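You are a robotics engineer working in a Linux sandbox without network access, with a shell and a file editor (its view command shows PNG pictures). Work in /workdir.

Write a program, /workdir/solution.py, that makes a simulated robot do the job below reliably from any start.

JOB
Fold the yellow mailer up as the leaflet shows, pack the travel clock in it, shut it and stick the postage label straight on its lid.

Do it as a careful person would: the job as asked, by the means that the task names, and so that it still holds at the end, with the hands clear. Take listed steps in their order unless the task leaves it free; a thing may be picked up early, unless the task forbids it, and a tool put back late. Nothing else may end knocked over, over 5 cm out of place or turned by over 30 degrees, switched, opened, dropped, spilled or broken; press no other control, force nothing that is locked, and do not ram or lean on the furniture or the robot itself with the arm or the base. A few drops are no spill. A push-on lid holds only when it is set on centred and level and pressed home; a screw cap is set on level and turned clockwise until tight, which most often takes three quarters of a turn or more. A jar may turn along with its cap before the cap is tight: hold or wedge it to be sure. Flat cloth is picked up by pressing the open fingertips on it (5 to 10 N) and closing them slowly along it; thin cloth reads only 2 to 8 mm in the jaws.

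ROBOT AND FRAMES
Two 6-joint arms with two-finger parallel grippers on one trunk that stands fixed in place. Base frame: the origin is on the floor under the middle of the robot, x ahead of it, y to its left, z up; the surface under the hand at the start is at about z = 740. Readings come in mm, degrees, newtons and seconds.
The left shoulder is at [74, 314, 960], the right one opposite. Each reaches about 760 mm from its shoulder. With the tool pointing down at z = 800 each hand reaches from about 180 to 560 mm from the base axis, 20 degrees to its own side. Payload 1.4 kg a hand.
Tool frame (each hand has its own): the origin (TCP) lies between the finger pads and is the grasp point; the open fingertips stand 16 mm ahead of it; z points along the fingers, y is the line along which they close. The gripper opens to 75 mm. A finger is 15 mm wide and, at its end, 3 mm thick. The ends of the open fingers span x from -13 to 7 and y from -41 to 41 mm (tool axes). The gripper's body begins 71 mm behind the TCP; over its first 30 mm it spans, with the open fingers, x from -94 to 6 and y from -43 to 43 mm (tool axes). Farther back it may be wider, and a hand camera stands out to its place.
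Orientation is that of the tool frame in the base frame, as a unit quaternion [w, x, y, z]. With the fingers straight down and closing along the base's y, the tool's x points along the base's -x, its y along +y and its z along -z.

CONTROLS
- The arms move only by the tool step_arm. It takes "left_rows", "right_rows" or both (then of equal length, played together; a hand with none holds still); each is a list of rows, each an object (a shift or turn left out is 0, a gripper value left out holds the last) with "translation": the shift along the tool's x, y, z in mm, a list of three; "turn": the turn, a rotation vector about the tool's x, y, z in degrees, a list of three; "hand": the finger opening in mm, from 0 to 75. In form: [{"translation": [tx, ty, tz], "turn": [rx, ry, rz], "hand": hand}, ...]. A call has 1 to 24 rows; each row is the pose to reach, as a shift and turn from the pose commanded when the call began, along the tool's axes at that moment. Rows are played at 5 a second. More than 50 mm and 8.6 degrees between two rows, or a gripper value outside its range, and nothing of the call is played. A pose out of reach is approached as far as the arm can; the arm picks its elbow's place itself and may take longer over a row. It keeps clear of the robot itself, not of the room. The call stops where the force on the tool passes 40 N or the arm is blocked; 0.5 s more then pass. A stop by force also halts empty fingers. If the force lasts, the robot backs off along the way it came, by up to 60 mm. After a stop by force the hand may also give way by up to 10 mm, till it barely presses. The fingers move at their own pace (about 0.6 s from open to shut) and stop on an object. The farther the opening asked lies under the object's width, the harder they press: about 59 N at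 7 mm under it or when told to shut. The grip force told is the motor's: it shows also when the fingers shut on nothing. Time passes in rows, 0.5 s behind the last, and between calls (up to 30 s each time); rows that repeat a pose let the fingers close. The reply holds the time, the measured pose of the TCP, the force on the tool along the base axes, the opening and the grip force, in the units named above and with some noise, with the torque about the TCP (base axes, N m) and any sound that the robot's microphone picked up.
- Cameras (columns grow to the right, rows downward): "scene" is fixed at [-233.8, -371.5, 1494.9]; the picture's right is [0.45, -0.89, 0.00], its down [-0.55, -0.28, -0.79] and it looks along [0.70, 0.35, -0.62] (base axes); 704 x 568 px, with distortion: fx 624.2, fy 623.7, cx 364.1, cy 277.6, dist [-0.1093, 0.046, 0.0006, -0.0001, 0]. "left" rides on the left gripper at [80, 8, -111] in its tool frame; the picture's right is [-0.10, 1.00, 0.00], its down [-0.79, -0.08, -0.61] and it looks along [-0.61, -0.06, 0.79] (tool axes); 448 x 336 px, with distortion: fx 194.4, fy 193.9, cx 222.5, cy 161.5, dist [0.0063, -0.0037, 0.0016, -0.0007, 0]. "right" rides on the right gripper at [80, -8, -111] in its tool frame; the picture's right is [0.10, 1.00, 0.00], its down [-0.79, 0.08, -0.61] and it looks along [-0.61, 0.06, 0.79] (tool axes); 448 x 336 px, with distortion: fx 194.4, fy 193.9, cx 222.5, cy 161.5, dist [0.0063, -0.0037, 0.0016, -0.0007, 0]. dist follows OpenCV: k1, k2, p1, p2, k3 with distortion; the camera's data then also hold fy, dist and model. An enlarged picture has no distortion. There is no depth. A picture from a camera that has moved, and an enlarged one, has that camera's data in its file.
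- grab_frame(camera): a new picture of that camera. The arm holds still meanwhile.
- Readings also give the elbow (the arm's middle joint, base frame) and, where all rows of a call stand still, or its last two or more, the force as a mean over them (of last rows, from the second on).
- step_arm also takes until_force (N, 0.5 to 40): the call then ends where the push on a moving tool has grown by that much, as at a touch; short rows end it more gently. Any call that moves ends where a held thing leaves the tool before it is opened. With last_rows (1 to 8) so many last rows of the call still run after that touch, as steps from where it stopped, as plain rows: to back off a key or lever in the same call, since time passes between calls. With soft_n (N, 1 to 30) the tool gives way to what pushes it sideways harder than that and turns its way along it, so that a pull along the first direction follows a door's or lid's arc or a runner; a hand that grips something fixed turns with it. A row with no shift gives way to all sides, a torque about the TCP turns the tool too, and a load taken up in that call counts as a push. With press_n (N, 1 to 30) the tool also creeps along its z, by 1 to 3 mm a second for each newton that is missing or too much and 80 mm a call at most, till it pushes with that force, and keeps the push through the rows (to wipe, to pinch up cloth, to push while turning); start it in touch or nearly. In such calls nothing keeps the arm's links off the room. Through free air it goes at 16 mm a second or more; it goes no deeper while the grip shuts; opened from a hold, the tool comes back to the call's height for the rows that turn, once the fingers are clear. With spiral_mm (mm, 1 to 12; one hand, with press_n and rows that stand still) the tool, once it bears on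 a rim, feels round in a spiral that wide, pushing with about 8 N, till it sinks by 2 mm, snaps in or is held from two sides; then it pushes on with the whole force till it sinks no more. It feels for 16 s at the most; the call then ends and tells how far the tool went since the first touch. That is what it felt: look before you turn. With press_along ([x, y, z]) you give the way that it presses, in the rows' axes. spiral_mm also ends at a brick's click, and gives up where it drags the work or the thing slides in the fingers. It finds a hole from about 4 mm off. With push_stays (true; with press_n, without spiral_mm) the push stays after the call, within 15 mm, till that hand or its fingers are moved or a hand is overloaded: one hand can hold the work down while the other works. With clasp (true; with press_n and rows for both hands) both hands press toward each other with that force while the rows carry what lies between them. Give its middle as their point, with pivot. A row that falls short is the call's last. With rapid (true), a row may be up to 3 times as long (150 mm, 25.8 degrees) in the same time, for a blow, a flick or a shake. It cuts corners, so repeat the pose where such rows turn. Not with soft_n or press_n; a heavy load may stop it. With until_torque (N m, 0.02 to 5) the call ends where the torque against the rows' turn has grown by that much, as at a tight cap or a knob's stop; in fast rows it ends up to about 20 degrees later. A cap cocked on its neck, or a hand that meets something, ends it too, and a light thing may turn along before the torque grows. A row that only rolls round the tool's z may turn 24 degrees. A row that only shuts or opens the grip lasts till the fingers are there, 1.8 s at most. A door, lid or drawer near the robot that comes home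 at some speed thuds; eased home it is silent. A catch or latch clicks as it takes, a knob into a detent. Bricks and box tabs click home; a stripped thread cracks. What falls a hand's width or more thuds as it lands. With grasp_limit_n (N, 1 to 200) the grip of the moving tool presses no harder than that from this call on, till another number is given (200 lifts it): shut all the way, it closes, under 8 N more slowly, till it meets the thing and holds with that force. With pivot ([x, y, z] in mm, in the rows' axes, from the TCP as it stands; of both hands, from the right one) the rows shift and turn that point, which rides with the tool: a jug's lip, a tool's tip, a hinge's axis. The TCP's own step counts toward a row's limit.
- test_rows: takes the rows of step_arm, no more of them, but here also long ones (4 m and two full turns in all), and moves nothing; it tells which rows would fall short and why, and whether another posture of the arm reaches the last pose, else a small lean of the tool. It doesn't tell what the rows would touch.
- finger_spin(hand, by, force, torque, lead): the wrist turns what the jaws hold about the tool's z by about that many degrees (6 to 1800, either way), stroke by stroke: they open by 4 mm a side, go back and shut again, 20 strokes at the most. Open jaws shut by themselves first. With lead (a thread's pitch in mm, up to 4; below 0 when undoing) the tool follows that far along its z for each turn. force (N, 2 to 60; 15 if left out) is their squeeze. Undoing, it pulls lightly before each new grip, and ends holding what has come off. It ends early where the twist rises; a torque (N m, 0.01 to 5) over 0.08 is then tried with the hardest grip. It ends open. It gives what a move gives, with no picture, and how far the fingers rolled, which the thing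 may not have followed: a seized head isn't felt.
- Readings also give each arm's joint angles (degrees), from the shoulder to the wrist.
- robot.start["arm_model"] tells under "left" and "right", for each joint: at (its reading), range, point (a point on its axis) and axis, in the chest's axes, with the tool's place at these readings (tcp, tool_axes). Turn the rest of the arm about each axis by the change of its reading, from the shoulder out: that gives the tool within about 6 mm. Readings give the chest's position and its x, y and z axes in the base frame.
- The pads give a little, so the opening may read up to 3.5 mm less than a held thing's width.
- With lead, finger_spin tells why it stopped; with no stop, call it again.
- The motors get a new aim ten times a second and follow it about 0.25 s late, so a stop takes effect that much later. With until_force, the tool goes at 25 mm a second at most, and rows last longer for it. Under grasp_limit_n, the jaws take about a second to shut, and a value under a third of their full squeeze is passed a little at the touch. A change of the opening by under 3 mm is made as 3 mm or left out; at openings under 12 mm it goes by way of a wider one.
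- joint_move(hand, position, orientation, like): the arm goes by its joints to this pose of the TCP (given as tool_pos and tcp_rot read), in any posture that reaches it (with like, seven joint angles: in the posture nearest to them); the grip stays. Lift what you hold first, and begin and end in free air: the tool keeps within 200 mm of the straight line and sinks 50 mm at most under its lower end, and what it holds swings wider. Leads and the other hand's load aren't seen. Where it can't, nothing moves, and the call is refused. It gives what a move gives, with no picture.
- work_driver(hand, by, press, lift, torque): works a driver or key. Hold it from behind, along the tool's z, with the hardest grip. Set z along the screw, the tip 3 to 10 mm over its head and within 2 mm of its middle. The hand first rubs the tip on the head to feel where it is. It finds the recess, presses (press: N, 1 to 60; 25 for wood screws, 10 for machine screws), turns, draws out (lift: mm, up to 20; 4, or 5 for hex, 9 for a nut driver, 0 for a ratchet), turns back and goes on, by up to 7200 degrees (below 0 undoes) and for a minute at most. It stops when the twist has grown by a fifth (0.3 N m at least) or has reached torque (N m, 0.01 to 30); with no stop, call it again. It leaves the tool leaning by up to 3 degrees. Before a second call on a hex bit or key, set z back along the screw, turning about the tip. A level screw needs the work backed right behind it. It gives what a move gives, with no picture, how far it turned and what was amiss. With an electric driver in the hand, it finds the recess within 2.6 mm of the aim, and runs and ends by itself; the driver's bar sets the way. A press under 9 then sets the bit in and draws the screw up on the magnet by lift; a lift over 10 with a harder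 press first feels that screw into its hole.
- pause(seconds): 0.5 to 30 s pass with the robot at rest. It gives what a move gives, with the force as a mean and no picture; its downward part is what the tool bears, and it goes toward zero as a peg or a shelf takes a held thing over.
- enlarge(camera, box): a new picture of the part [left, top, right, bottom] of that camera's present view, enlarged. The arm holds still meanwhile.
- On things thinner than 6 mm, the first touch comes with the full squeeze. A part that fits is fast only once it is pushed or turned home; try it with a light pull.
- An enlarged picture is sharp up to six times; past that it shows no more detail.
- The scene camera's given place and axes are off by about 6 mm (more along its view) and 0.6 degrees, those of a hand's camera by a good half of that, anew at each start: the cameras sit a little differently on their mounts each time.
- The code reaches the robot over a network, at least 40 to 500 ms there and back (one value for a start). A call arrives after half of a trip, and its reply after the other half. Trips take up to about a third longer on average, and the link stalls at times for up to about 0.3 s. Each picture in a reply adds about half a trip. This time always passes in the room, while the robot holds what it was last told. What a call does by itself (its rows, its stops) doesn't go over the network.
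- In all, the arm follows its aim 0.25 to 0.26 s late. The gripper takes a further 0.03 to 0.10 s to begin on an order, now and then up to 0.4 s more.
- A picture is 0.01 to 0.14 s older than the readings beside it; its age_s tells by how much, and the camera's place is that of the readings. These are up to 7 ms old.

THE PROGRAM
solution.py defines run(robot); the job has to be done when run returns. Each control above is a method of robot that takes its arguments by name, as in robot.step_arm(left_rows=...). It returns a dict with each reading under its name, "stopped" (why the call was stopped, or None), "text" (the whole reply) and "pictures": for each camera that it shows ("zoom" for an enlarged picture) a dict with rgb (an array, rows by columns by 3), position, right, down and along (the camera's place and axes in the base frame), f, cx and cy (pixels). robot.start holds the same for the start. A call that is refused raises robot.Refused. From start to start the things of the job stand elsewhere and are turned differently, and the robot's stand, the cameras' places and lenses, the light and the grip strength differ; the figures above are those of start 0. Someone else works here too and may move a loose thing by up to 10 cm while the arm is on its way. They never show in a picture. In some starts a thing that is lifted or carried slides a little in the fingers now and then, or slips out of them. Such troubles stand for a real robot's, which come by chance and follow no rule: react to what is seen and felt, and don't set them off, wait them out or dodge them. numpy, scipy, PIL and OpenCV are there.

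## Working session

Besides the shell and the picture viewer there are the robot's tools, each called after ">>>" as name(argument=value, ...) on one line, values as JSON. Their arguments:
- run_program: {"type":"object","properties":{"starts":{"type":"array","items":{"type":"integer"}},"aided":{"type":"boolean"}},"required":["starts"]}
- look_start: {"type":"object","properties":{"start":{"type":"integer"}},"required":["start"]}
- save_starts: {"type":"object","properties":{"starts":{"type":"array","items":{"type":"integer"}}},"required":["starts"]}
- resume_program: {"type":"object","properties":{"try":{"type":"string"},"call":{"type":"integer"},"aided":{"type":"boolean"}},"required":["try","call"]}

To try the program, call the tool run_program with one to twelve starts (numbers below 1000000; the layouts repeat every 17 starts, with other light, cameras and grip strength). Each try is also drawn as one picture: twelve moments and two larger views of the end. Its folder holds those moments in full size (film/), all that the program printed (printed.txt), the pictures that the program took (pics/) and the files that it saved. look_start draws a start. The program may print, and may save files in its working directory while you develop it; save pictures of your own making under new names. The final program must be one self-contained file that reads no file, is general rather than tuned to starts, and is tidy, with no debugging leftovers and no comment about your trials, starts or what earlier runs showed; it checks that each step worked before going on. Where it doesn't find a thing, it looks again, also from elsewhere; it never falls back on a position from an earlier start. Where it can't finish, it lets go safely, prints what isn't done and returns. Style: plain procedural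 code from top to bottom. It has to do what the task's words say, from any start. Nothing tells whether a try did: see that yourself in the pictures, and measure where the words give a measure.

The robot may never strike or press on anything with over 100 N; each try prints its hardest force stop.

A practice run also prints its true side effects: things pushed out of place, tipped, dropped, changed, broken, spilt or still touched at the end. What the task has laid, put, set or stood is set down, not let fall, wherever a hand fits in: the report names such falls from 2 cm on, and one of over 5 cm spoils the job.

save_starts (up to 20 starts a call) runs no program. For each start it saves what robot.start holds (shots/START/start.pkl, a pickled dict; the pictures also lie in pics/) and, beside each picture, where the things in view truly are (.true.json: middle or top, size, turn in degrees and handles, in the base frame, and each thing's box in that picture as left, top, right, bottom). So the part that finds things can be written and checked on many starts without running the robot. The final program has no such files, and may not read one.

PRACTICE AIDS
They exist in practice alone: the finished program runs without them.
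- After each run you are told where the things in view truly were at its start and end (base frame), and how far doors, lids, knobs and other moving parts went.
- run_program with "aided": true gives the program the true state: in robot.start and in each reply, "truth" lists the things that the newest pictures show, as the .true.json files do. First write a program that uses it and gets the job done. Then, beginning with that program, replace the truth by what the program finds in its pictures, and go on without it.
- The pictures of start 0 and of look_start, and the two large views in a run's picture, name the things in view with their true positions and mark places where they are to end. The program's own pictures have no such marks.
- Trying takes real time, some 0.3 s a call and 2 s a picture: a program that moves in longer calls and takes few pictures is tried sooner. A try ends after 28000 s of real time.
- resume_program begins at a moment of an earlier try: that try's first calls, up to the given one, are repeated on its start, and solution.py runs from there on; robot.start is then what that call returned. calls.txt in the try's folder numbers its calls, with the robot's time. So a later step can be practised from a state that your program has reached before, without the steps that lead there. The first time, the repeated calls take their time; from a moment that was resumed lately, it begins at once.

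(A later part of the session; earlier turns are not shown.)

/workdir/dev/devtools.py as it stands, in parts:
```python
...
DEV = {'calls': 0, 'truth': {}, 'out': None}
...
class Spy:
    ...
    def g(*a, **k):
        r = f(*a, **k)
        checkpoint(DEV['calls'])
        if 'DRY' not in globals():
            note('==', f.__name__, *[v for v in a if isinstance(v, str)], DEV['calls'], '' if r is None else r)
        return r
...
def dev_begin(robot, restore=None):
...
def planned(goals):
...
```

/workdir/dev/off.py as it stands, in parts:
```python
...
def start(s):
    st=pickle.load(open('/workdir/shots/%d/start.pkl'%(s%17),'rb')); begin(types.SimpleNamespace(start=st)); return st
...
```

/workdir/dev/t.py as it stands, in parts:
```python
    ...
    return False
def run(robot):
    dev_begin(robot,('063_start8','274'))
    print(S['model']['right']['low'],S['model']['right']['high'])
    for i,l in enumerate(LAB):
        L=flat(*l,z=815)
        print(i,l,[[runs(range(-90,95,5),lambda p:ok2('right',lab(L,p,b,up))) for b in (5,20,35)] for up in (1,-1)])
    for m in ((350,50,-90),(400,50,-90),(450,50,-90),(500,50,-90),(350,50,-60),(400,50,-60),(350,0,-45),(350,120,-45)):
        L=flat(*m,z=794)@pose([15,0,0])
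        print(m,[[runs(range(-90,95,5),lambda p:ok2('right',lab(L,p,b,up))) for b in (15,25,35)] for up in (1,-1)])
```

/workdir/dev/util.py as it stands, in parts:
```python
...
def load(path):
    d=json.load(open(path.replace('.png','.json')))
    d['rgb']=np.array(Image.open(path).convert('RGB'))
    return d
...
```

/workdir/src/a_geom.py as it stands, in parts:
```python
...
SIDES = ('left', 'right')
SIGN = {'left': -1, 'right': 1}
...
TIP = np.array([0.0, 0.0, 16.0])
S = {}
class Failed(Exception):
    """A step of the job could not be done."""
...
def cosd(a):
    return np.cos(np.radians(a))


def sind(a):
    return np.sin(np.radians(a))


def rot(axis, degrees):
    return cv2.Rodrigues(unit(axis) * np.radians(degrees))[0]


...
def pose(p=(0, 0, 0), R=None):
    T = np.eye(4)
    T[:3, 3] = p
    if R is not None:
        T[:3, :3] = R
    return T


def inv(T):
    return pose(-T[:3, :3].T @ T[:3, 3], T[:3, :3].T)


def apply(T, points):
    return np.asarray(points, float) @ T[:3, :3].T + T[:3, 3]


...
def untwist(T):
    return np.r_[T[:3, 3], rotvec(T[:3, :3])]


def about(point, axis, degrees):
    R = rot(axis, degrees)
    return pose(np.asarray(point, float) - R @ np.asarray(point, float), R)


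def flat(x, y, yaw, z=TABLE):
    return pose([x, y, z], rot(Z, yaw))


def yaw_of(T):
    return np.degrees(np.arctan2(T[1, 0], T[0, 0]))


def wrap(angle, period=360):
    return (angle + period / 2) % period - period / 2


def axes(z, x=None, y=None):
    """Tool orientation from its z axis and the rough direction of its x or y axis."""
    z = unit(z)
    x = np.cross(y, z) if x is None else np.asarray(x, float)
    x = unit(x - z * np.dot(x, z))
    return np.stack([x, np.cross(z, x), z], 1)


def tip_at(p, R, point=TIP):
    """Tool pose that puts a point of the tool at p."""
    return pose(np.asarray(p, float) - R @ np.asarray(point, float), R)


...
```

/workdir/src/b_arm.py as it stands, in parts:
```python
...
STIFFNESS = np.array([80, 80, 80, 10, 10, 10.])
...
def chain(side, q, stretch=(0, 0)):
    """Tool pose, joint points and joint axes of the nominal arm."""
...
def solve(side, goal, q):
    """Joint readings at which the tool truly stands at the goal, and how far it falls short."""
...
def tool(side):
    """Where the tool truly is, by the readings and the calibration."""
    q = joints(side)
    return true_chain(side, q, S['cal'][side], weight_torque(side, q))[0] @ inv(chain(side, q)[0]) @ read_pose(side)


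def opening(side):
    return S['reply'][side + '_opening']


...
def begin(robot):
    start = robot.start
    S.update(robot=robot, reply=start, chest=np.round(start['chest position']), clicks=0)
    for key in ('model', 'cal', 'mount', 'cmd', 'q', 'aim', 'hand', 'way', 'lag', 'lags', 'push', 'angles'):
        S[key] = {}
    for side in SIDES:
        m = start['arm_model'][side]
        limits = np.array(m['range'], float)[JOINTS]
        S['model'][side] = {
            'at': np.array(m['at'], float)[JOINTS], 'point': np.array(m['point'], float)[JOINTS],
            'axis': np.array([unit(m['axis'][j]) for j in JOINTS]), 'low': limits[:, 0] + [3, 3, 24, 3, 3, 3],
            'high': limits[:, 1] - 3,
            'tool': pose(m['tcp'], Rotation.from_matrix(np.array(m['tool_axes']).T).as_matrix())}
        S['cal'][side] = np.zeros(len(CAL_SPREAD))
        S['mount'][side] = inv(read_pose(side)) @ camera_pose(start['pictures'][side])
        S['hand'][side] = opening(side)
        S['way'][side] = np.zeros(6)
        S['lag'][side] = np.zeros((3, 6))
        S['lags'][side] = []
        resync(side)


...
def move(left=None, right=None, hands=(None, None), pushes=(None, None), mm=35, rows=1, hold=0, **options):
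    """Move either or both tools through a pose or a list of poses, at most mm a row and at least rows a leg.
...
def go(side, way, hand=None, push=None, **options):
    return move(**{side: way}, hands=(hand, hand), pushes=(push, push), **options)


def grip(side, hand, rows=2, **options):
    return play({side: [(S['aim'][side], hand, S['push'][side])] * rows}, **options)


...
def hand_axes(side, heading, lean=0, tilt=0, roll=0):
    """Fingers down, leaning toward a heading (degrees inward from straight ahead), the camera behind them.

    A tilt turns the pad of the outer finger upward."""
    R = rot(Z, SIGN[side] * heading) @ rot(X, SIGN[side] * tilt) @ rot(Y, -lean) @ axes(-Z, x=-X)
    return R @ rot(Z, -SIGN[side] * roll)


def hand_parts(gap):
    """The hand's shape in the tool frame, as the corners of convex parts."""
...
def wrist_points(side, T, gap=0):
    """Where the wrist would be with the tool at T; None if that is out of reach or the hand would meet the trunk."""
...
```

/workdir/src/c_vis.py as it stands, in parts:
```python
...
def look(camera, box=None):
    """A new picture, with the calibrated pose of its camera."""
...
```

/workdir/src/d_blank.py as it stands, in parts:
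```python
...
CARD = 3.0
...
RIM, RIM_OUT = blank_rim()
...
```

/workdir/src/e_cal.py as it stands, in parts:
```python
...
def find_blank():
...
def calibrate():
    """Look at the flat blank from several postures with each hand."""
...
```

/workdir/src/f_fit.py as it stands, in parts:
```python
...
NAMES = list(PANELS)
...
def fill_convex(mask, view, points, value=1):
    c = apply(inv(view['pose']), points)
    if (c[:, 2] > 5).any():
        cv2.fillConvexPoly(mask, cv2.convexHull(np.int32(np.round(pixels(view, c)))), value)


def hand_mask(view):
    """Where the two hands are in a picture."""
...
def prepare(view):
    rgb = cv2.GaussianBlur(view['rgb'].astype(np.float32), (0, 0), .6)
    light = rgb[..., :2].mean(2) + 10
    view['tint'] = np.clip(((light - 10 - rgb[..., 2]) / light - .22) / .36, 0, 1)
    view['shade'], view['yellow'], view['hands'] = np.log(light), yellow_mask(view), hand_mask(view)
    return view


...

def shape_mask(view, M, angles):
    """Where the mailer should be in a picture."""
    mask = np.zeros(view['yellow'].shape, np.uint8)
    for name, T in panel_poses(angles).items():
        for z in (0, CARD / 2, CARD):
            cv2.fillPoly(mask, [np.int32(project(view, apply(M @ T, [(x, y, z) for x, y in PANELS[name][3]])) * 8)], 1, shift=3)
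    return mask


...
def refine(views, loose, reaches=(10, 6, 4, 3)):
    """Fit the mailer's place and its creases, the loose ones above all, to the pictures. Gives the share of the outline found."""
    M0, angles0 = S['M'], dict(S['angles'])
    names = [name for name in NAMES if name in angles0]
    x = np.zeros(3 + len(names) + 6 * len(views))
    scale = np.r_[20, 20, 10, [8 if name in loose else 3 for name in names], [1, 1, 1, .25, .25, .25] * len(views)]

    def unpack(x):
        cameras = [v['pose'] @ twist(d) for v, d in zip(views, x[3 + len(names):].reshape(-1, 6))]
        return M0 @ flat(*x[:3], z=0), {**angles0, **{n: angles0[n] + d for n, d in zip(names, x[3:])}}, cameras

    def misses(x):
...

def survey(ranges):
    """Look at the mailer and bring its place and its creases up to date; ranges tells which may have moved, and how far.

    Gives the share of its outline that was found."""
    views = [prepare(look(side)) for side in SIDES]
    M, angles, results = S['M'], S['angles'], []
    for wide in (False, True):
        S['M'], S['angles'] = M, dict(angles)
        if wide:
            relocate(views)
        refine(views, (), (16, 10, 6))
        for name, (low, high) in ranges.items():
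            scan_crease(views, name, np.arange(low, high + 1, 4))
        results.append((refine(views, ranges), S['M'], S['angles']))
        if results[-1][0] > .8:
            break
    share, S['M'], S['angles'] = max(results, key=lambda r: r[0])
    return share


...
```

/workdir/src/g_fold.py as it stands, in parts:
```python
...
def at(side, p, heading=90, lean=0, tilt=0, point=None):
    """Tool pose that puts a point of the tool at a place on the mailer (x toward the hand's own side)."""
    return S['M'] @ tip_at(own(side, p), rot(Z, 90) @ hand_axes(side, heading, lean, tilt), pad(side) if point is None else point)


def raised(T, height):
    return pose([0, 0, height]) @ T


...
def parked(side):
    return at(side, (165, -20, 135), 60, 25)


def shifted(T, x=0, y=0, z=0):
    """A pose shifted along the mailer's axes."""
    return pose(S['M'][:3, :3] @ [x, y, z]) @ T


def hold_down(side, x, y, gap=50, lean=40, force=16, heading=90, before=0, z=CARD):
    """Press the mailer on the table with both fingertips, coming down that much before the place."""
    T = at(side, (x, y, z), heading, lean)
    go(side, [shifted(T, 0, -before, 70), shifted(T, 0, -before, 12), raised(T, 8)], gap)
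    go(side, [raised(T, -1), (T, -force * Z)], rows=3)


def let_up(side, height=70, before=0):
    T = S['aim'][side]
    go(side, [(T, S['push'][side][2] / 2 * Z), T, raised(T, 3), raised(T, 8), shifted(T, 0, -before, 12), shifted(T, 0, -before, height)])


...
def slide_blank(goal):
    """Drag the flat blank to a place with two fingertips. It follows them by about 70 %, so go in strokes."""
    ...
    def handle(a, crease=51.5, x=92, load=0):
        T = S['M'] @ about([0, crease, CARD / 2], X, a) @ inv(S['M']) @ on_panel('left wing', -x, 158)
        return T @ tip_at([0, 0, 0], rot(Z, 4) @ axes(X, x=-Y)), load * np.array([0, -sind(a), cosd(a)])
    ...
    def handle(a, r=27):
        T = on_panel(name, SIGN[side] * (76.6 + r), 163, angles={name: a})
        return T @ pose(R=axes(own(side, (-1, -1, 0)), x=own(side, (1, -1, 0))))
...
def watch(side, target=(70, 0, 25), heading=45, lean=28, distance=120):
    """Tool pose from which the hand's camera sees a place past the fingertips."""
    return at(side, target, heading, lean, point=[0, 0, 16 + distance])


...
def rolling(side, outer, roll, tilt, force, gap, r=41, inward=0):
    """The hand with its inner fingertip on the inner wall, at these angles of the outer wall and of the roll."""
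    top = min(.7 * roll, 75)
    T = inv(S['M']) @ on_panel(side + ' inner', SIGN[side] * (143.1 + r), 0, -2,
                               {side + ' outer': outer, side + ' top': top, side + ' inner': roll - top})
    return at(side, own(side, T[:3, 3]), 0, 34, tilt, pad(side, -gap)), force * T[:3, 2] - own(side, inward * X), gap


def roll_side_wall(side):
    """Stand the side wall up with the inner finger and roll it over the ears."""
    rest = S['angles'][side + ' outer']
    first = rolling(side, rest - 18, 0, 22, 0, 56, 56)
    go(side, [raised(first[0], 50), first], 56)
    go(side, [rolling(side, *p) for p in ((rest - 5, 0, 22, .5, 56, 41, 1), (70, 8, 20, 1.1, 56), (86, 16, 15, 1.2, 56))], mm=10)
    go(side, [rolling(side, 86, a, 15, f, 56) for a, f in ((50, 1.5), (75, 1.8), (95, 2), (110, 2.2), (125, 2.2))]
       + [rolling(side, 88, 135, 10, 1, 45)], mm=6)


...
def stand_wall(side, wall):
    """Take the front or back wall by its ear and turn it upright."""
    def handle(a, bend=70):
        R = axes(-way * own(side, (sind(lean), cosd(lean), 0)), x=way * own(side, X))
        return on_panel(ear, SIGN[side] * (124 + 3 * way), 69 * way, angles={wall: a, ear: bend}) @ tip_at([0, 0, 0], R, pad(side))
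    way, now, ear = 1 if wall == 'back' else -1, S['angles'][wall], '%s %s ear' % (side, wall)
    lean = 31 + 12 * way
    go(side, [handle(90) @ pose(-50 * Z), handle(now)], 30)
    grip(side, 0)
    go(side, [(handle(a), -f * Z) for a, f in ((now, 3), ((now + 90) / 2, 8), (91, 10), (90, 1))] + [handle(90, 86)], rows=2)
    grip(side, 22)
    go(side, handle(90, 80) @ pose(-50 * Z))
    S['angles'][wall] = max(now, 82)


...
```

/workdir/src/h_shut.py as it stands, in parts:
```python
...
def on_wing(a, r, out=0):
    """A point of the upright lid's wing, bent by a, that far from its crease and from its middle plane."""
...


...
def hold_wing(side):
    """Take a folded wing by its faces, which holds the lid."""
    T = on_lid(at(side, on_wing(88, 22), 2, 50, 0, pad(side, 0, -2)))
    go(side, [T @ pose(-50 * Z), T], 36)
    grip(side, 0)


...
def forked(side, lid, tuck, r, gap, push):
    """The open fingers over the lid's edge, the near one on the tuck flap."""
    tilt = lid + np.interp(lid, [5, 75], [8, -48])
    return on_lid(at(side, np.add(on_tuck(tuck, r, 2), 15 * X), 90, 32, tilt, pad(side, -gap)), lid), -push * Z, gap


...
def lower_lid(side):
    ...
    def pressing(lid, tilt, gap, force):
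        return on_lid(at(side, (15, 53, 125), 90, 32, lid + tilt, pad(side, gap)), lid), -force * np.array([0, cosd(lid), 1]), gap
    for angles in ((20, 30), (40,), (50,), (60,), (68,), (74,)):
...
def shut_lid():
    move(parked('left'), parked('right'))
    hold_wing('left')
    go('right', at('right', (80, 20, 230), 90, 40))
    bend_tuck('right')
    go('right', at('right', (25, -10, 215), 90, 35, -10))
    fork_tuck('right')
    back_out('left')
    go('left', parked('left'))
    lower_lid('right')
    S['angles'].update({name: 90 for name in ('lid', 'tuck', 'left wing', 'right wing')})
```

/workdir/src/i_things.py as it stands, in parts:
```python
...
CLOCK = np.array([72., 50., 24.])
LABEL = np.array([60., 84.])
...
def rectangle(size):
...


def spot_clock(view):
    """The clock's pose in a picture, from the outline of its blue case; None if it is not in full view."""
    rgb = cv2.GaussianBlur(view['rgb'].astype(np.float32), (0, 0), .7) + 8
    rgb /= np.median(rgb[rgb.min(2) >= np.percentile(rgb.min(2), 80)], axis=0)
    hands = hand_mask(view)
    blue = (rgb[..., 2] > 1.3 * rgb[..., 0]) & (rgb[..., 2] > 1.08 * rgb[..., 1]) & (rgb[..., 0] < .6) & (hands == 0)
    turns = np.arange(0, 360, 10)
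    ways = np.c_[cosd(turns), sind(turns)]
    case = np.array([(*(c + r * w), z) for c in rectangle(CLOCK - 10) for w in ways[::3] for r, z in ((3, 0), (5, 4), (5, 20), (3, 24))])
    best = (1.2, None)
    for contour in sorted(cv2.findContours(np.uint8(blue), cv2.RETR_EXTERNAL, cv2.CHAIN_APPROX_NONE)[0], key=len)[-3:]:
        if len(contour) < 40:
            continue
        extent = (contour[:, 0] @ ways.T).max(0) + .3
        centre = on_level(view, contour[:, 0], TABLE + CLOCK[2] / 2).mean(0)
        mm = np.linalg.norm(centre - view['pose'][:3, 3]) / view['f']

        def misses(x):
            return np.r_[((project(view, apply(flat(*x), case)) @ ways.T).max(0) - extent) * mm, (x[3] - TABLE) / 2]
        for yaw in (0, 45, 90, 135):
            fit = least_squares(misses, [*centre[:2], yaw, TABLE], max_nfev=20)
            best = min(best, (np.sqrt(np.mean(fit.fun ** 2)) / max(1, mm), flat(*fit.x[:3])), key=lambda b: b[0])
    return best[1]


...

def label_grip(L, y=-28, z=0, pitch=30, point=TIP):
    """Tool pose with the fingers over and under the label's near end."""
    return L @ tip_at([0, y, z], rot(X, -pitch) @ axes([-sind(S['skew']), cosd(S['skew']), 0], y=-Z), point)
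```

```bash
cd /workdir && python3 - <<'E'
s=open('src/i_things.py').read()
a=s.index("def spot_clock"); b=s.index("    turns = np.arange")
s=s[:a]+'''def blue_mask(view):
    rgb = cv2.GaussianBlur(view['rgb'].astype(np.float32), (0, 0), .7) + 8
    rgb /= np.median(rgb[rgb.min(2) >= np.percentile(rgb.min(2), 80)], axis=0)
    return (rgb[..., 2] > 1.3 * rgb[..., 0]) & (rgb[..., 2] > 1.08 * rgb[..., 1]) & (rgb[..., 0] < .6) & (hand_mask(view) == 0)


def spot_clock(view):
    """The clock's pose in a picture, from the outline of its blue case; None if it is not in full view."""
'''+s[b:].replace("np.uint8(blue)","np.uint8(blue_mask(view))")
a=s.index("def label_grip")
s=s[:a]+'''def seek(side, spot, name):
    """Look for a thing on a hand's own side of the table, from one place after another."""
    for x, y, heading, lean in ((315, 300, 0, 24), (400, 250, 0, 24), (260, 370, 0, 5), (380, 360, -15, 30), (330, 170, 25, 15)):
        go(side, tip_at([x, 50 - SIGN[side] * y, 915], hand_axes(side, heading, lean)), 75)
        T = spot(look(side))
        if T is not None:
            return T
    raise Failed('the %s was not found' % name)


def clock_grip(C):
    """A tool pose that takes the clock across its width, and how much it leans along its length."""
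    first = wrap(-yaw_of(C) - 20, 180) + 20
    for lean, tilt in ((12, 0), (24, 0), (12, -15), (12, 15), (24, -25), (24, 25)):
        for heading in (first, wrap(first + 180)):
            T = tip_at(apply(C, [0, 0, 6]), hand_axes('left', heading, lean, tilt))
            if all(wrist_points('left', raised(T, z), 75) is not None for z in (0, 50)):
                return T, lean
    raise Failed('the clock is out of reach')


def holds_clock():
    return 42 < opening('left') < 56


def take_clock():
    C = seek('left', spot_clock, 'clock')
    for height in (90, 48, 48, 48):
        go('left', raised(clock_grip(C)[0], height), 75, hold=2)
        before, C = C, spot_clock(look('left'))
        if C is None:
            return None
        if height < 50 and np.linalg.norm(C[:3, 3] - before[:3, 3]) < 6:
            break
    T, lean = clock_grip(C)
    go('left', [raised(T, 26), T], mm=10)
    grip('left', 0, 7, grasp_limit_n=40)
    go('left', raised(T, 12), mm=5)
    return lean if holds_clock() else None


def pack_clock():
    """Carry the clock low over the table, then lower it into the mailer along the open lid."""
    lean = take_clock()
    if lean is not None:
        T = at('left', (0, 0, CARD + 7), 90, lean, np.clip(90 - S['angles']['back'] - S['angles']['lid'], -12, 0), TIP)
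        over = T @ pose(-60 * np.array([sind(lean), 0, cosd(lean)]))
        for way in (shifted(over, -155, 0, -48), shifted(over, -140), over, [T, (T, -2 * Z)]):
            if holds_clock():
                go('left', way, mm=15, rows=3)
    go('left', S['aim']['left'], 62, rows=4, grasp_limit_n=200)
    go('left', S['aim']['left'] @ pose(-70 * Z))
    go('left', parked('left'))


def clock_packed(views):
    for view in views:
        floor = np.zeros(view['yellow'].shape, np.uint8)
        fill_convex(floor, view, apply(S['M'], np.c_[rectangle([160, 100]), np.full(4, CARD + CLOCK[2])]))
        if blue_mask(view)[floor > 0].sum() > .015 * floor.sum():
            return True
    return False


def label_grip(L, skew, pitch, y=-24, z=0, point=TIP):
    """Tool pose with the fingers over and under the label's near end."""
    return L @ tip_at([0, y, z], rot(X, -pitch) @ axes([-sind(skew), cosd(skew), 0], y=-Z), point)


def label_goal(slope=0):
    """The label's place on the lid, its near end raised by an angle."""
    return S['M'] @ pose([21, 1.5, 50]) @ about([0, LABEL[1] / 2, 0], X, -slope)


def label_posture(L):
    """How the fingers may stand to the label so that they reach both the feeder and the lid."""
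    for pitch in (30, 36, 42):
        for skew in (-10, 0, -18, 10, -26, 20):
            if all(wrist_points('right', label_grip(P, skew, pitch + 2, y, z), 20) is not None
                   for P in (L, label_goal()) for y, z in ((-20, 0), (-50, 8), (-15, 70))):
                return skew, pitch
    raise Failed('the label is out of reach')


def take_label():
    """Peel the label off the feeder and hold it over the lid. Gives its pose there, or None if it is not in the fingers."""
    def lower_pad(y, z, gap):
        return label_grip(L, skew, pitch, y, z, [0, gap / 2, 2]), None, gap
    L = seek('right', spot_label, 'label')
    for lean in (20, 32):
        go('right', tip_at(L[:3, 3], hand_axes('right', np.clip(yaw_of(L) + 90, -25, 25), lean), [0, 0, 125]), hold=1)
        near = spot_label(look('right'))
        if near is not None:
            L = near
            break
    skew, pitch = label_posture(L)
    T = lower_pad(-42, -9, 34)[0]
    go('right', [raised(T @ pose(-20 * Z), 70), raised(T @ pose(-32 * Z), 25), T @ pose(-30 * Z), T], 34, rows=3)
    go('right', [lower_pad(-42, 2, 24), lower_pad(-41, 5, 12), lower_pad(-40, 7, 0), lower_pad(-40, 7, 0)], rows=3)
    go('right', [label_grip(L, skew, pitch + 3, -13, z) for z in (53, 80)], mm=6)
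    hover = label_grip(label_goal(), skew, pitch + 2, -11, 56)
    move(watch('left', (-35, 10, 55), 95, 35, 140), [shifted(hover, 110, 0, 45), raised(hover, 15), hover], hands=(75, None), hold=2)
    return fit_label(look('left'), tool('right') @ inv(label_grip(np.eye(4), skew, -6)), (16, 10, 6, 3, 2))


def lay_label(L):
    """Set the label's far edge on the lid, roll it down, and press it on all over."""
    T = label_goal(np.degrees(np.arccos(L[2, 2]))) @ inv(L) @ S['aim']['right']
    held = apply(inv(L) @ S['aim']['right'], TIP)
    way = [tip_at(apply(label_goal(a), held), T[:3, :3]) for a in (38, 28, 16, 6)]
    go('right', [raised(way[0], 10)] + way, mm=4)
    hold_down('left', -19, 16, 28, 42, 6, 95, z=50)
    go('right', way[-1] @ pose(-5 * Y), 14, rows=3)
    go('right', [shifted(S['aim']['right'], x, y) for x, y in ((3, -22), (50, -24))], mm=4)
    go('right', shifted(S['aim']['right'], 90, 30, 60))
    go('right', parked('right'))
    for x, y in ((0, -13), (-18, -18), (18, -18), (18, 21), (-18, 21)):
        T = at('left', (x - 21, y, 50), 90, 30)
        go('left', [S['aim']['left'], raised(S['aim']['left'], 20), raised(T, 20), raised(T, 3), (T, -8 * Z)], rows=2, hold=2)
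    let_up('left')
'''
open('src/i_things.py','w').write(s)
open('src/j_main.py','w').write('''

# ---------------------------------------------------------------- the job

def inspect(ranges=None):
    """Look at the mailer with both hands, from other places too if it is not made out."""
    low = S['angles']['back'] < 55
    for aside, heading, distance in ((0, 45, 120), (25, 25, 150), (35, 65, 140)):
        move(*[watch(side, (70 + aside, 70 * low, 25), heading, 28, distance) for side in SIDES], hands=(75, 75))
        views = [prepare(look(side)) for side in SIDES]
        if survey(views, ranges or {}) > .7:
            return views
    raise Failed('the mailer is not in the shape expected')


def achieve(least, ranges, step, *args):
    """Repeat a step until the pictures show these creases folded at least so far."""
    for _ in range(3):
        step(*args)
        inspect({**{name: (-8, 100) for name in least}, **ranges})
        if all(S['angles'][name] >= angle for name, angle in least.items()):
            return
    raise Failed('these parts would not stay folded: ' + ', '.join(least))


def prepare_table():
    find_blank()
    calibrate()
    slide_blank(flat(350, 50, -90))


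def raise_walls():
    achieve({'left wing': 30}, {}, raise_wing)
    achieve({'back': 22, 'front': 11}, {'left wing': (20, 72)}, break_creases)
    achieve({'back': 70}, {'lid': (-8, 24), 'left wing': (20, 72)}, set_back_wall)
    achieve({'front': 70}, {}, set_front_wall)


def close_sides():
    for side in SIDES:
        achieve({side + ' front ear': 66, side + ' back ear': 66}, {side + ' wing': (-20, 60)}, fold_ears, side)
    for side in SIDES[::-1]:
        achieve({side + ' outer': 25}, {}, raise_side_wall, side)
        achieve({side + ' outer': 80}, {}, lock_side_wall, side)


def pack():
    for _ in range(4):
        pack_clock()
        if clock_packed(inspect()):
            return
    raise Failed('the clock did not get into the mailer')


def shut():
    for side in SIDES:
        achieve({side + ' wing': 68}, {}, fold_wing, side)
    achieve({'lid': 84}, {}, shut_lid)


def stick_label():
    for _ in range(3):
        L = take_label()
        if L is not None:
            lay_label(L)
            if all(fit_label(view, label_goal()) is None for view in inspect()):
                raise Failed('the label does not lie flat on the lid')
            return
    raise Failed('the label could not be taken from the feeder')
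''')
s=open('src/f_fit.py').read()
s=s.replace("def survey(ranges):\n    \"\"\"Look at the mailer and bring its place","def survey(views, ranges):\n    \"\"\"Bring the mailer's place").replace("    views = [prepare(look(side)) for side in SIDES]\n    M, angles","    M, angles")
s=s.replace("names = [name for name in NAMES if name in angles0]","names = [name for name in NAMES[1:] if angles0[name] or name in loose]")
open('src/f_fit.py','w').write(s)
s=open('src/b_arm.py').read()
s=s.replace("'push', 'angles'):","'push'):").replace("clicks=0)","clicks=0, angles=dict.fromkeys(NAMES[1:], 0))")
open('src/b_arm.py','w').write(s)
s=open('dry').read()
s=s.replace("refine=lambda *a,**k:1","""refine=survey=clock_packed=holds_clock=lambda *a,**k:1
spot_clock=lambda v:DEV.get('clock',flat(450,380,12))
spot_label=lambda v:DEV.get('label',flat(484,-257,-108,815))
fit_label=lambda v,L,*a:L
_seat=seat_tab
def seat_tab(s): _seat(s); S['clicks']+=1""")
s=s.replace("    if w: print(","    if DEV.get('quiet'): w=' '.join(x for x in w.split() if ':' not in x or float(x.split('=')[1])<DEV['quiet'])\n    if w: print(").replace("'g','grip')","'g','grip','run','achieve')")
s=s.replace("        planned(g)\n","        planned(g)\n        DEV.setdefault('rec',[]).append(([f.name for f in traceback.extract_stack()],{s:(inv(S['M'])@g[s][0],S['hand'][s],S['M'][:3,:3].T@g[s][2]) for s in g}))\n")
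open('dry','w').write(s)
open('dev/t.py','w').write('''def run(robot):
    dev_begin(robot,('027_start8','placed'))
    S.update(angles=dict.fromkeys(NAMES[1:], 0),clicks=0,M=flat(355,50,-90)); DEV['quiet']=-2.5
    raise_walls(); close_sides(); pack(); shut(); stick_label()
    pickle.dump(DEV['rec'],open('/tmp/rec.pkl','wb'))
''')
E
time ./dry t
```

```text
Traceback (most recent call last):
  File "/workdir/./dry", line 32, in <module>
    run(types.SimpleNamespace(start={},Refused=ValueError))
    ~~~^^^^^^^^^^^^^^^^^^^^^^^^^^^^^^^^^^^^^^^^^^^^^^^^^^^^
  File "/workdir/dev/t.py", line 4, in run
    raise_walls(); close_sides(); pack(); shut(); stick_label()
    ~~~~~~~~~~~^^
  File "/workdir/src/j_main.py", line 34, in raise_walls
    achieve({'back': 22, 'front': 11}, {'left wing': (20, 72)}, break_creases)
    ~~~~~~~^^^^^^^^^^^^^^^^^^^^^^^^^^^^^^^^^^^^^^^^^^^^^^^^^^^^^^^^^^^^^^^^^^^
  File "/workdir/src/j_main.py", line 19, in achieve
    step(*args)
    ~~~~^^^^^^^
  File "/workdir/dev/devtools.py", line 99, in g
    r = f(*a, **k)
  File "/workdir/src/g_fold.py", line 135, in break_creases
    move(raised(handle(0, x=150), 40), at('right', (60, -70, 90), 90, 38))
         ~~~~~~^^^^^^^^^^^^^^^^^^^^^^
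  File "/workdir/src/g_fold.py", line 23, in raised
    return pose([0, 0, height]) @ T
           ~~~~~~~~~~~~~~~~~~~~~^~~
ValueError: setting an array element with a sequence. The requested array has an inhomogeneous shape after 1 dimensions. The detected shape was (2,) + inhomogeneous part.

real	0m2.251s
user	0m2.231s
sys	0m0.098s
```

```bash
cd /workdir && sed -i 's/move(raised(handle(0, x=150), 40)/move(raised(handle(0, x=150)[0], 40)/' src/g_fold.py && time ./dry t 2>&1 | cut -c1-150
```

```text
raise_walls:35 set_back_wall:178 !r:rw=-3
close_sides:41 fold_ears:228 twist_wing:161 !l:lw=-4
close_sides:41 fold_ears:228 twist_wing:163 !l:lw=-3
close_sides:41 fold_ears:232 fold_ear:219 !l:lfe=-3
close_sides:41 fold_ears:232 fold_ear:219 !l:lbe=-3
close_sides:41 fold_ears:232 fold_ear:219 !r:rfe=-3
close_sides:41 fold_ears:232 fold_ear:219 !r:rbe=-3
close_sides:44 lock_side_wall:303 stand_wall:278 !l:lfe=-3
close_sides:44 lock_side_wall:303 stand_wall:280 !lslab=158
close_sides:44 lock_side_wall:305 pinch_side_wall:265 !r:rfe=-3
close_sides:44 lock_side_wall:305 pinch_side_wall:266 !r:rfe=-3
close_sides:44 lock_side_wall:308 stand_wall:278 !l:lfe=-3
close_sides:44 lock_side_wall:308 stand_wall:280 !lslab=158
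close_sides:44 lock_side_wall:310 seat_tab:30 seat_tab:290 !r:rfe=-3
close_sides:44 lock_side_wall:310 seat_tab:30 seat_tab:292 !l:lfe=-3
pack:49 pack_clock:133 !l:lw=-9
pack:49 pack_clock:133 !hands=9
pack:49 pack_clock:133 !hands=12
pack:49 pack_clock:134 !l:L=-5
pack:49 pack_clock:135 !l:L=-4 !hands=10 !l:T=-4
pack:49 pack_clock:136 !l:T=-5
shut:57 fold_wing:33 !l:lw=-4
shut:57 fold_wing:33 !r:rw=-4
shut:58 shut_lid:98 hold_wing:48 !l:lw=-3
shut:58 shut_lid:100 bend_tuck:62 !r:T=-3
shut:58 shut_lid:101 !hands=7
shut:58 shut_lid:102 fork_tuck:79 !hands=9
shut:58 shut_lid:102 fork_tuck:82 !l:lw=-3
shut:58 shut_lid:102 fork_tuck:82 !l:lw=-3
shut:58 shut_lid:102 fork_tuck:82 !l:lw=-3
shut:58 shut_lid:102 fork_tuck:82 !l:lw=-3 !hands=11
shut:58 shut_lid:102 fork_tuck:82 !l:lw=-3 !r:T=-6 !hands=7
shut:58 shut_lid:103 back_out:53 !l:lw=-3 !hands=7
shut:58 shut_lid:105 lower_lid:90 !r:T=-6
stick_label:63 take_label:185 !hands=13
stick_label:65 lay_label:196 !hands=12
stick_label:65 lay_label:203 let_up:48 !hands=14
stick_label:66 inspect:9 !hands=6
seconds 555.4
real	0m33.254s
user	0m32.798s
sys	0m0.141s
```

```bash
cd /workdir && python3 - <<'E'
s=open('src/i_things.py').read()
s=s.replace("grip('left', 0, 7, grasp_limit_n=40)","grip('left', 38, 7, grasp_limit_n=45)").replace("42 < opening","43 < opening")
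s=s.replace("""    lean = take_clock()
    if lean is not None:
        T = at('left', (0, 0, CARD + 7), 90, lean, np.clip(90 - S['angles']['back'] - S['angles']['lid'], -12, 0), TIP)
""","""    move(parked('left'), parked('right'))
    lean = take_clock()
    if lean is not None:
        T = at('left', (0, -4, CARD + 8), 90, lean, np.clip(85 - S['angles']['back'] - S['angles']['lid'], -13, -6), TIP)
""").replace("(shifted(over, -155, 0, -48), shifted(over, -140), over,","([shifted(over, -190, -20, -48), shifted(over, -150, -15, -48)], shifted(over, -140, -15),\n                    [shifted(over, 0, -15), over],")
s=s.replace("S['aim']['left'], 62, rows=4","S['aim']['left'], 58, rows=4").replace("""    go('left', S['aim']['left'] @ pose(-70 * Z))
    go('left', parked('left'))""","""    T = S['aim']['left'] @ pose(-62 * Z)
    go('left', [T, shifted(T, 0, -25, 10), shifted(T, -110, -25, 30), parked('left')])""")
s=s.replace("    let_up('left')\n","    let_up('left', 40)\n    go('left', parked('left'))\n").replace("watch('left', (-35, 10, 55), 95, 35, 140)","watch('left', (-30, 14, 55), 97, 35, 140)").replace("16, 28, 42, 6, 95, z=50","16, 28, 42, 6, 98, z=50")
open('src/i_things.py','w').write(s)
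s=open('src/h_shut.py').read()
s=s.replace("on_wing(88, 22), 2, 50","on_wing(86, 22), 4, 50").replace("2), 15 * X), 90, 32, tilt","2), 22 * X), 90, 34, tilt").replace("(15, 53, 125), 90, 32","(22, 53, 125), 90, 34").replace("(25, -10, 215), 90, 35","(35, -5, 215), 90, 36")
open('src/h_shut.py','w').write(s)
s=open('src/g_fold.py').read()
s=s.replace("go(side, handle(90, 80) @ pose(-50 * Z))","go(side, [handle(90, 80) @ pose(-20 * Z), handle(90, 68) @ pose(-50 * Z)])")
open('src/g_fold.py','w').write(s)
E
./dry t 2>&1 | cut -c1-150 | grep -v "=-3$"
cat > dev/m2.py <<'E'
from off import *
st=start(8); S['cal']={s:np.zeros(24) for s in SIDES}
rec=pickle.load(open('/tmp/rec.pkl','rb'))
G=['raise_wing','break_creases','set_back_wall','set_front_wall','fold_ears','raise_side_wall','lock_side_wall','fold_wing','shut_lid','lay_label']
P={g:{s:[] for s in SIDES} for g in G}
for names,goals in rec:
    for g in G:
        if g in names:
            for s,(T,gap,push) in goals.items():
                if all(np.linalg.norm(untwist(inv(U)@T))+3*np.linalg.norm(push-p)>14 for U,_,p in P[g][s]): P[g][s].append((T,gap,push))
pickle.dump(P,open('/tmp/P.pkl','wb'))
print({g:[len(P[g][s]) for s in SIDES] for g in G})
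def test(g,M):
    short,slab=0,999
    for s in SIDES:
        q=np.array([SIGN[s]*35,50,70,60,90,0.])
        for T,gap,push in P[g][s]:
            q,e=solve(s,M@T,q); short=max(short,e)
            if short>8: return 'RL'[s=='left']
            U,p,a=chain(s,q)
            U=chain(s,q+np.degrees(np.cross(a,apply(U,TIP)-p)@(M[:3,:3]@push)/1000/STIFFNESS))[0]
            C=apply(U,hand_parts(gap).reshape(-1,3)); slab=min(slab,np.r_[C[C[:,2]<850,0],999].min())
    return 's' if slab<158 else '~' if short>2.5 else '#'
xs=range(290,440,15)
for y in (-40,0,40,80,120,160,200):
    print('%4d'%y,' '.join(''.join(test(g,flat(x,y,-90)) for x in xs) for g in G),flush=True)
E
cd dev; time python3 m2.py
```

```text
close_sides:41 fold_ears:228 twist_wing:161 !l:lw=-4
shut:57 fold_wing:33 !l:lw=-4
shut:57 fold_wing:33 !r:rw=-4
shut:58 shut_lid:102 fork_tuck:82 !r:T=-6
shut:58 shut_lid:105 lower_lid:90 !r:T=-7
stick_label:65 lay_label:198 !hands=12
seconds 560.4
{'raise_wing': [28, 16], 'break_creases': [35, 23], 'set_back_wall': [10, 29], 'set_front_wall': [12, 29], 'fold_ears': [70, 55], 'raise_side_wall': [37, 37], 'lock_side_wall': [76, 47], 'fold_wing': [37, 38], 'shut_lid': [8, 48], 'lay_label': [32, 16]}
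 -40 #####~LLLL ss#######~ ########~~ ssss###### ss#######~ ssss###### sssss##### s######### ss######## ss########
   0 ######~LLL ss#######~ ########~~ ssss###### ss#######~ sss####### sssss##### s######### ss#######~ ss########
  40 ######~~LL ss#######~ ########~~ ssss###### ss######~~ ssss###### sssss##### s######### ss#####~RR ss########
  80 #######~LL ss#######~ #######~~R ssss###### Ls~####~~~ ssss###### sssss##### s######### ss#####~~R ss########
 120 ######~~RL ss#####L~~ ######~~RR ssss###### Ls~###~~~~ ssss###### sssss##### s######### ss###~~RRR ss########
 160 ####~~RRRL ss####~LLL ~####~~RRR ssss###### Lss~~~~~LL ssss###### sssss##### s~~~~~###~ ss#~~RRRRR ss########
 200 ##~~RRRRLL s#####LLLL L~~~~~RRRR ssss###### LLLLLLLLLL ssss###### sssss##~~~ LLLLL~~~~~ sssRRRRRRR ss~~~~~~~~
real	1m27.843s
user	1m26.389s
sys	0m0.110s
```

```bash
cd /workdir && cat > dev/m3.py <<'E'
from off import *
P=pickle.load(open('/tmp/P.pkl','rb'))
LAB=[(423,-301,-68),(548,-281,-116),(553,-321,-61),(471,-230,-64),(559,-329,-101),(385,-232,-67),(366,-165,-124),(414,-267,-68),(493,-245,-107),(583,-326,-109),(411,-120,-87),(538,-241,-106),(492,-296,-70),(390,-255,-78),(517,-199,-66),(422,-227,-74),(431,-357,-65)]
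CL=[(406,403),(441,301),(529,404),(386,424),(442,261),(331,342),(341,452),(397,360),(454,381),(496,345),(319,456),(508,414),(423,353),(356,421),(407,409),(338,460),(382,288)]
def cloud(gap):
    out=[]
    for part in hand_parts(gap):
        c=part.reshape(2,2,2,3); w=np.c_[1-np.linspace(0,1,5),np.linspace(0,1,5)]
        out.append(np.einsum('ia,jb,kc,abcd->ijkd',w,w,w,c).reshape(-1,3))
    return np.concatenate(out)
pts={g:np.concatenate([apply(T,cloud(gap)) for s in SIDES for T,gap,_ in P[g][s]]) for g in P}
lo={g:np.unique((p[p[:,2]<82][:,:2]/4).round(),axis=0)*4 for g,p in pts.items()}
lo2=np.concatenate([p[p[:,2]<30][:,:2] for p in pts.values()]+[RIM[:,:2]]); lo2=np.unique((lo2/4).round(),axis=0)*4
vs=range(-200,260,40)
print(' '*16,*['%4d'%v for v in vs])
for g,p in lo.items(): print('%16s'%g,*['%4d'%np.r_[0,p[abs(p[:,1]-v)<=20,0]].max() for v in vs])
print('%16s'%'clock',*['%4d'%np.r_[0,lo2[abs(lo2[:,1]-v)<=20,0]].min() for v in vs])
def z0(p): return np.c_[p,np.zeros(len(p))]
for i,(l,c) in enumerate(zip(LAB,CL)):
    F=inv(flat(*l)@pose([0,41,0])); o=''
    for x0,yaw in ((362,-90),(362,-100)):
        def dF(p,y):
            q=apply(F@flat(x0,y,yaw),z0(p))[:,:2]
            return min(np.linalg.norm(np.maximum(np.abs(q-[0,-2])-[60,62],0),axis=1).min(),np.linalg.norm(np.maximum(np.abs(q-[0,-41])-[30,42],0),axis=1).min())
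        o+=' |'+' '.join('%4d'%next(y for y in range(-20,300,5) if all(dF(p,y+k)>10 for k in (0,20,40))) for p in list(lo.values())[:7])
        o+=' <%4d'%next(y for y in range(-100,400,5) if np.linalg.norm(apply(flat(x0,y,yaw),z0(lo2))[:,:2]-c,axis=1).min()<48)
    print('%2d'%i,o)
E
cd dev; python3 m3.py
```

```text
                 -200 -160 -120  -80  -40    0   40   80  120  160  200  240
      raise_wing    0    0    0    0    0    0    0   84  204  204   88    0
   break_creases    0    0   92  204  204  172  172    0    0    0    0    0
   set_back_wall    0    0    0    0  104    0    0    0    0  104  104    0
  set_front_wall    0  196  220  220  204  212  212    0    0    0    0    0
       fold_ears    0  152  276  284  280  276  224  224  224  224    0    0
 raise_side_wall    0  232  228  248  256  260  256  228  224    0    0    0
  lock_side_wall    0  256  112  192  292  292  100    0    0    0    0    0
       fold_wing    0    0    0    0    0    0    0    0    0    0    0    0
        shut_lid    0    0   72  172   44   40    0    0    0    0    0    0
       lay_label    0   64   88   96  100   52   52    0    0    0    0    0
           clock    0    0  -84 -152 -224 -248 -204 -156 -148 -140 -140  -72
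 0  |  10  -20  -20  -20   30   20   40 < 125 |  35  -20  -20  -20   50   15  -20 < 115
 1  | -20  -20  -20  -20    0  -20  -20 <  80 | -20  -20  -20  -20  -20  -20  -20 <  20
 2  | -20  -20  -20  -20  -20  -20  -20 < 220 | -20  -20  -20  -20  -20  -20  -20 < 240
 3  |  85  -20  -15  -20  100   70  -20 < 135 |  95  -20   15  -20  105   65  -20 < 140
 4  | -20  -20  -20  -20  -20  -20  -20 <  40 | -20  -20  -20  -20  -20  -20  -20 < -20
 5  | -10   20  -20   60  110  105  125 <  65 | 100   10  -20   45  120  100   90 <  90
 6  | -20   80  -15  120  170  170  190 < 165 |  85   70  -20  110  140  150  155 < 190
 7  |  30  -20  -20   10   60   55   75 <  75 |  70  -20  -20  -20   85   55  -20 <  75
 8  |  35  -20  -20  -20   55   30  -20 < 180 |  60  -20  -20  -20   75  -20  -20 < 115
 9  | -20  -20  -20  -20  -20  -20  -20 < 155 | -20  -20  -20  -20  -20  -20  -20 < 165
10  | 160  125   50  165  185  210  230 < 190 | 190   75   90   55  205  190   30 < 225
11  |  40  -20  -20  -20   50  -20  -20 < 230 |  40  -20  -20  -20    0  -20  -20 < 245
12  |   0  -20  -20  -20   15   -5  -20 < 115 |  15  -20  -20  -20   25  -20  -20 <  65
13  | -20  -10  -20   30   85   75   95 < 130 |  65  -15  -20   20   85   65    5 < 150
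14  |  95  -20    0  -20  105   80  -20 < 135 | 105  -20   20  -20  110  -20  -20 < 120
15  |  75   10  -20   50   95   95  115 < 175 | 100  -20    0  -20  115   90  -20 < 200
16  | -20  -20  -20  -20  -20  -20  -20 <  -5 | -15  -20  -20  -20   -5  -20  -20 <  10
```

```bash
cd /workdir && python3 - <<'E'
s=open('src/b_arm.py').read()
s=s.replace("[3, 3, 24, 3, 3, 3]","[3, 3, 15, 3, 3, 3]")
open('src/b_arm.py','w').write(s)
s=open('src/g_fold.py').read()
s=s.replace("""    first = rolling(side, rest - 18, 0, 22, 0, 56, 56)
    go(side, [raised(first[0], 50), first], 56)
    go(side, [rolling(side, *p) for p in ((rest - 5, 0, 22, .5, 56, 41, 1), (70, 8, 20, 1.1, 56), (86, 16, 15, 1.2, 56))], mm=10)
""","""    first = rolling(side, rest - 18, 0, 22, 0, 14, 56)
    go(side, [raised(first[0], 50), first], 14)
    go(side, [rolling(side, *p) for p in ((rest - 5, 0, 22, .5, 14, 41, 1), (70, 8, 20, 1.1, 14), (86, 16, 15, 1.2, 14))], mm=10)
    go(side, [rolling(side, 86, 16 + gap / 8, 15, 1.2, gap) for gap in range(20, 57, 6)])
""")
open('src/g_fold.py','w').write(s)
s=open('dry').read()
s=s.replace("append(([f.name for f in traceback.extract_stack()]","append(([n for f in traceback.extract_stack() if f.name not in ('play','move','go','<module>','g','grip') for n in (f.name,f.lineno)]")
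open('dry','w').write(s)
s=open('dev/m2.py').read()
s=s.replace("for U,_,p in P[g][s]): P[g][s].append((T,gap,push))","for U,_,p in P[g][s]): P[g][s].append((T,gap,push)); W[T.tobytes()]='%s:%d'%tuple(names[-2:])").replace("for names,goals","W={}\nfor names,goals")
a=s.index("def test")
s=s[:a]+'''def test(M,gs):
    out={}
    for g in gs:
      for s in SIDES:
        q=np.array([SIGN[s]*35,50,70,60,90,0.]); m=S['model'][s]
        for T,gap,push in P[g][s]:
            q,e=solve(s,M@T,q)
            k=s[0]+' '+W[T.tobytes()]
            if e>2.5:
                k+=' j'+''.join('%d%s'%(j+1,'-+'[int(q[j]>m['low'][j]+1)]) for j in range(6) if min(q[j]-m['low'][j],m['high'][j]-q[j])<.2); out[k]=max(out.get(k,0),round(e))
            U,p,a=chain(s,q)
            U=chain(s,q+np.degrees(np.cross(a,apply(U,TIP)-p)@(M[:3,:3]@push)/1000/STIFFNESS))[0]
            C=apply(U,hand_parts(gap).reshape(-1,3)); slab=np.r_[C[C[:,2]<850,0],999].min()
            if slab<158: out[k+' slab']=min(out.get(k+' slab',999),round(slab))
    return out
for m in ((362,160,-90),(362,200,-90),(362,160,-100),(362,200,-100),(362,200,-80)):
    print(m,test(flat(*m),G[:7]))
'''
open('dev/m2.py','w').write(s)
E
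./dry t > /dev/null; cd dev; python3 m2.py | tr -d "'"
```

```text
{raise_wing: [28, 16], break_creases: [35, 23], set_back_wall: [10, 29], set_front_wall: [12, 29], fold_ears: [70, 55], raise_side_wall: [37, 37], lock_side_wall: [75, 46], fold_wing: [37, 38], shut_lid: [8, 48], lay_label: [32, 16]}
(362, 160, -90) {r hold_down:42 j3-: 6, r hold_down:43 j3-: 4, l twist_wing:161 j4+6-: 7}
(362, 200, -90) {r raise_wing:122 j3-: 7, r hold_down:42 j3-: 11, r hold_down:43 j3-: 9, l set_back_wall:175 j6-: 4, l hold_down:42 j6-: 3, l hold_down:43 j6-: 3, r set_back_wall:175 j3-: 6, r set_back_wall:177 j3-: 7, r set_back_wall:178 j3-: 4, l twist_wing:161 j4+6-: 11}
(362, 160, -100) {l break_creases:135 j4+: 6, l break_creases:137 j4+: 5, l break_creases:137 j3-4+: 10, l set_back_wall:175 j6-: 4, l hold_down:42 j6-: 3, l hold_down:43 j6-: 3, l twist_wing:161 j4+6-: 13, r turn_up:82 slab: 158, r turn_up:85 slab: 153, r roll_side_wall:257 slab: 154}
(362, 200, -100) {r hold_down:42 j3-: 3, l break_creases:135 j4+: 9, l break_creases:137 j4+: 8, l break_creases:137 j3-4+: 5, l set_back_wall:175 j6-: 10, l hold_down:42 j6-: 9, l hold_down:43 j6-: 9, l twist_wing:161 j4+6-: 17, l twist_wing:164 j4+6-: 3, l fold_ear:218 j6-: 4, l fold_ear:219 j6-: 8, l fold_ear:221 j6-: 6, r turn_up:82 slab: 158, r turn_up:85 slab: 153, r roll_side_wall:257 slab: 154, r lock_side_wall:315 j3-4+: 5, r lock_side_wall:316 j3-4+: 3}
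(362, 200, -80) {r raise_wing:122 j3-4+: 47, r raise_wing:122 j3-: 15, r hold_down:42 j3-: 18, r hold_down:43 j3-: 17, r set_back_wall:175 j3-: 16, r set_back_wall:177 j3-: 16, r set_back_wall:178 j3-: 13, r set_back_wall:181 j3-: 4, l twist_wing:161 j4+6-: 6, l catch_edge:60 slab: 146, l turn_up:82 slab: 148, l turn_up:85 slab: 153, l stand_wall:277 slab: 144, l stand_wall:279 slab: 144, l roll_side_wall:257 slab: 154, l seat_tab:293 slab: 154}
```

```bash
cd /workdir/dev && sed -i 's/vs=range(-200,260,40)/vs=range(-160,220,20)/; s/<=20,0/<=10,0/g; s/<82\]/<80]/' m3.py && python3 m3.py | head -12; python3 - <<'E'
import json
for s in range(17):
    T={}
    for c in ('scene','left','right'):
        t=json.load(open('/workdir/shots/%d/pics/000_%s.true.json'%(s,c)))
        for x in (t if isinstance(t,list) else t['things']): T[x['name']]=x
    print(s,[(n[11:15]+n[-1],*map(int,t['centre'])) for n,t in T.items() if 'letter box door' in n][:3],[n for n in T if not any(k in n for k in ('mailer','letter','clock','label'))])
E
```

```text
                 -160 -140 -120 -100  -80  -60  -40  -20    0   20   40   60   80  100  120  140  160  180  200
      raise_wing    0    0    0    0    0    0    0    0    0    0    0    0    0   84   88  204  204  204   88
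   break_creases    0    0   92  204  204  204   92  172  172  172   60   52    0    0    0    0    0    0    0
   set_back_wall    0    0    0    0    0    0  100   88    0    0    0    0    0    0    0   92  104  104    0
  set_front_wall  108  220  220  220  220  196  204  208  208  212   92   96    0    0    0    0    0    0    0
       fold_ears  152  176  176  264  272  280  280  276  272  204  204  224  224  224  204  224  224    0    0
 raise_side_wall  228  228  228  228    0  248  256  260  256  260  236  232  228  224    0    0    0    0    0
  lock_side_wall  108  232  104    0    0  200  244  232  228  228    0    0    0    0    0    0    0    0    0
       fold_wing    0    0    0    0    0    0    0    0    0    0    0    0    0    0    0    0    0    0    0
        shut_lid    0    0   72   68  172   52   32   40    0    0    0    0    0    0    0    0    0    0    0
       lay_label   60   64   68   72   72   96  100   36   52   28   52    0    0    0    0    0    0    0    0
           clock    0    0    0 -120 -152 -148 -224 -220 -212 -208 -200 -156 -156 -120 -148 -140 -140 -140 -140
0 [('door8', 242, -546, 1007), ('door7', 512, -546, 1007)] []
1 [('door8', 342, -596, 1007), ('door6', 342, -596, 1132)] []
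2 [] []
3 [('door8', 292, -496, 1007), ('door6', 292, -496, 1132), ('door7', 562, -496, 1007)] []
4 [('door8', 342, -646, 1007), ('door6', 342, -646, 1132)] []
5 [] []
6 [] []
7 [] []
8 [] []
9 [('door8', 392, -596, 1007)] []
10 [] []
11 [('door8', 342, -496, 1007), ('door7', 612, -496, 1007), ('door5', 612, -496, 1132)] []
12 [] []
13 [] []
14 [] []
15 [] []
16 [] []
```

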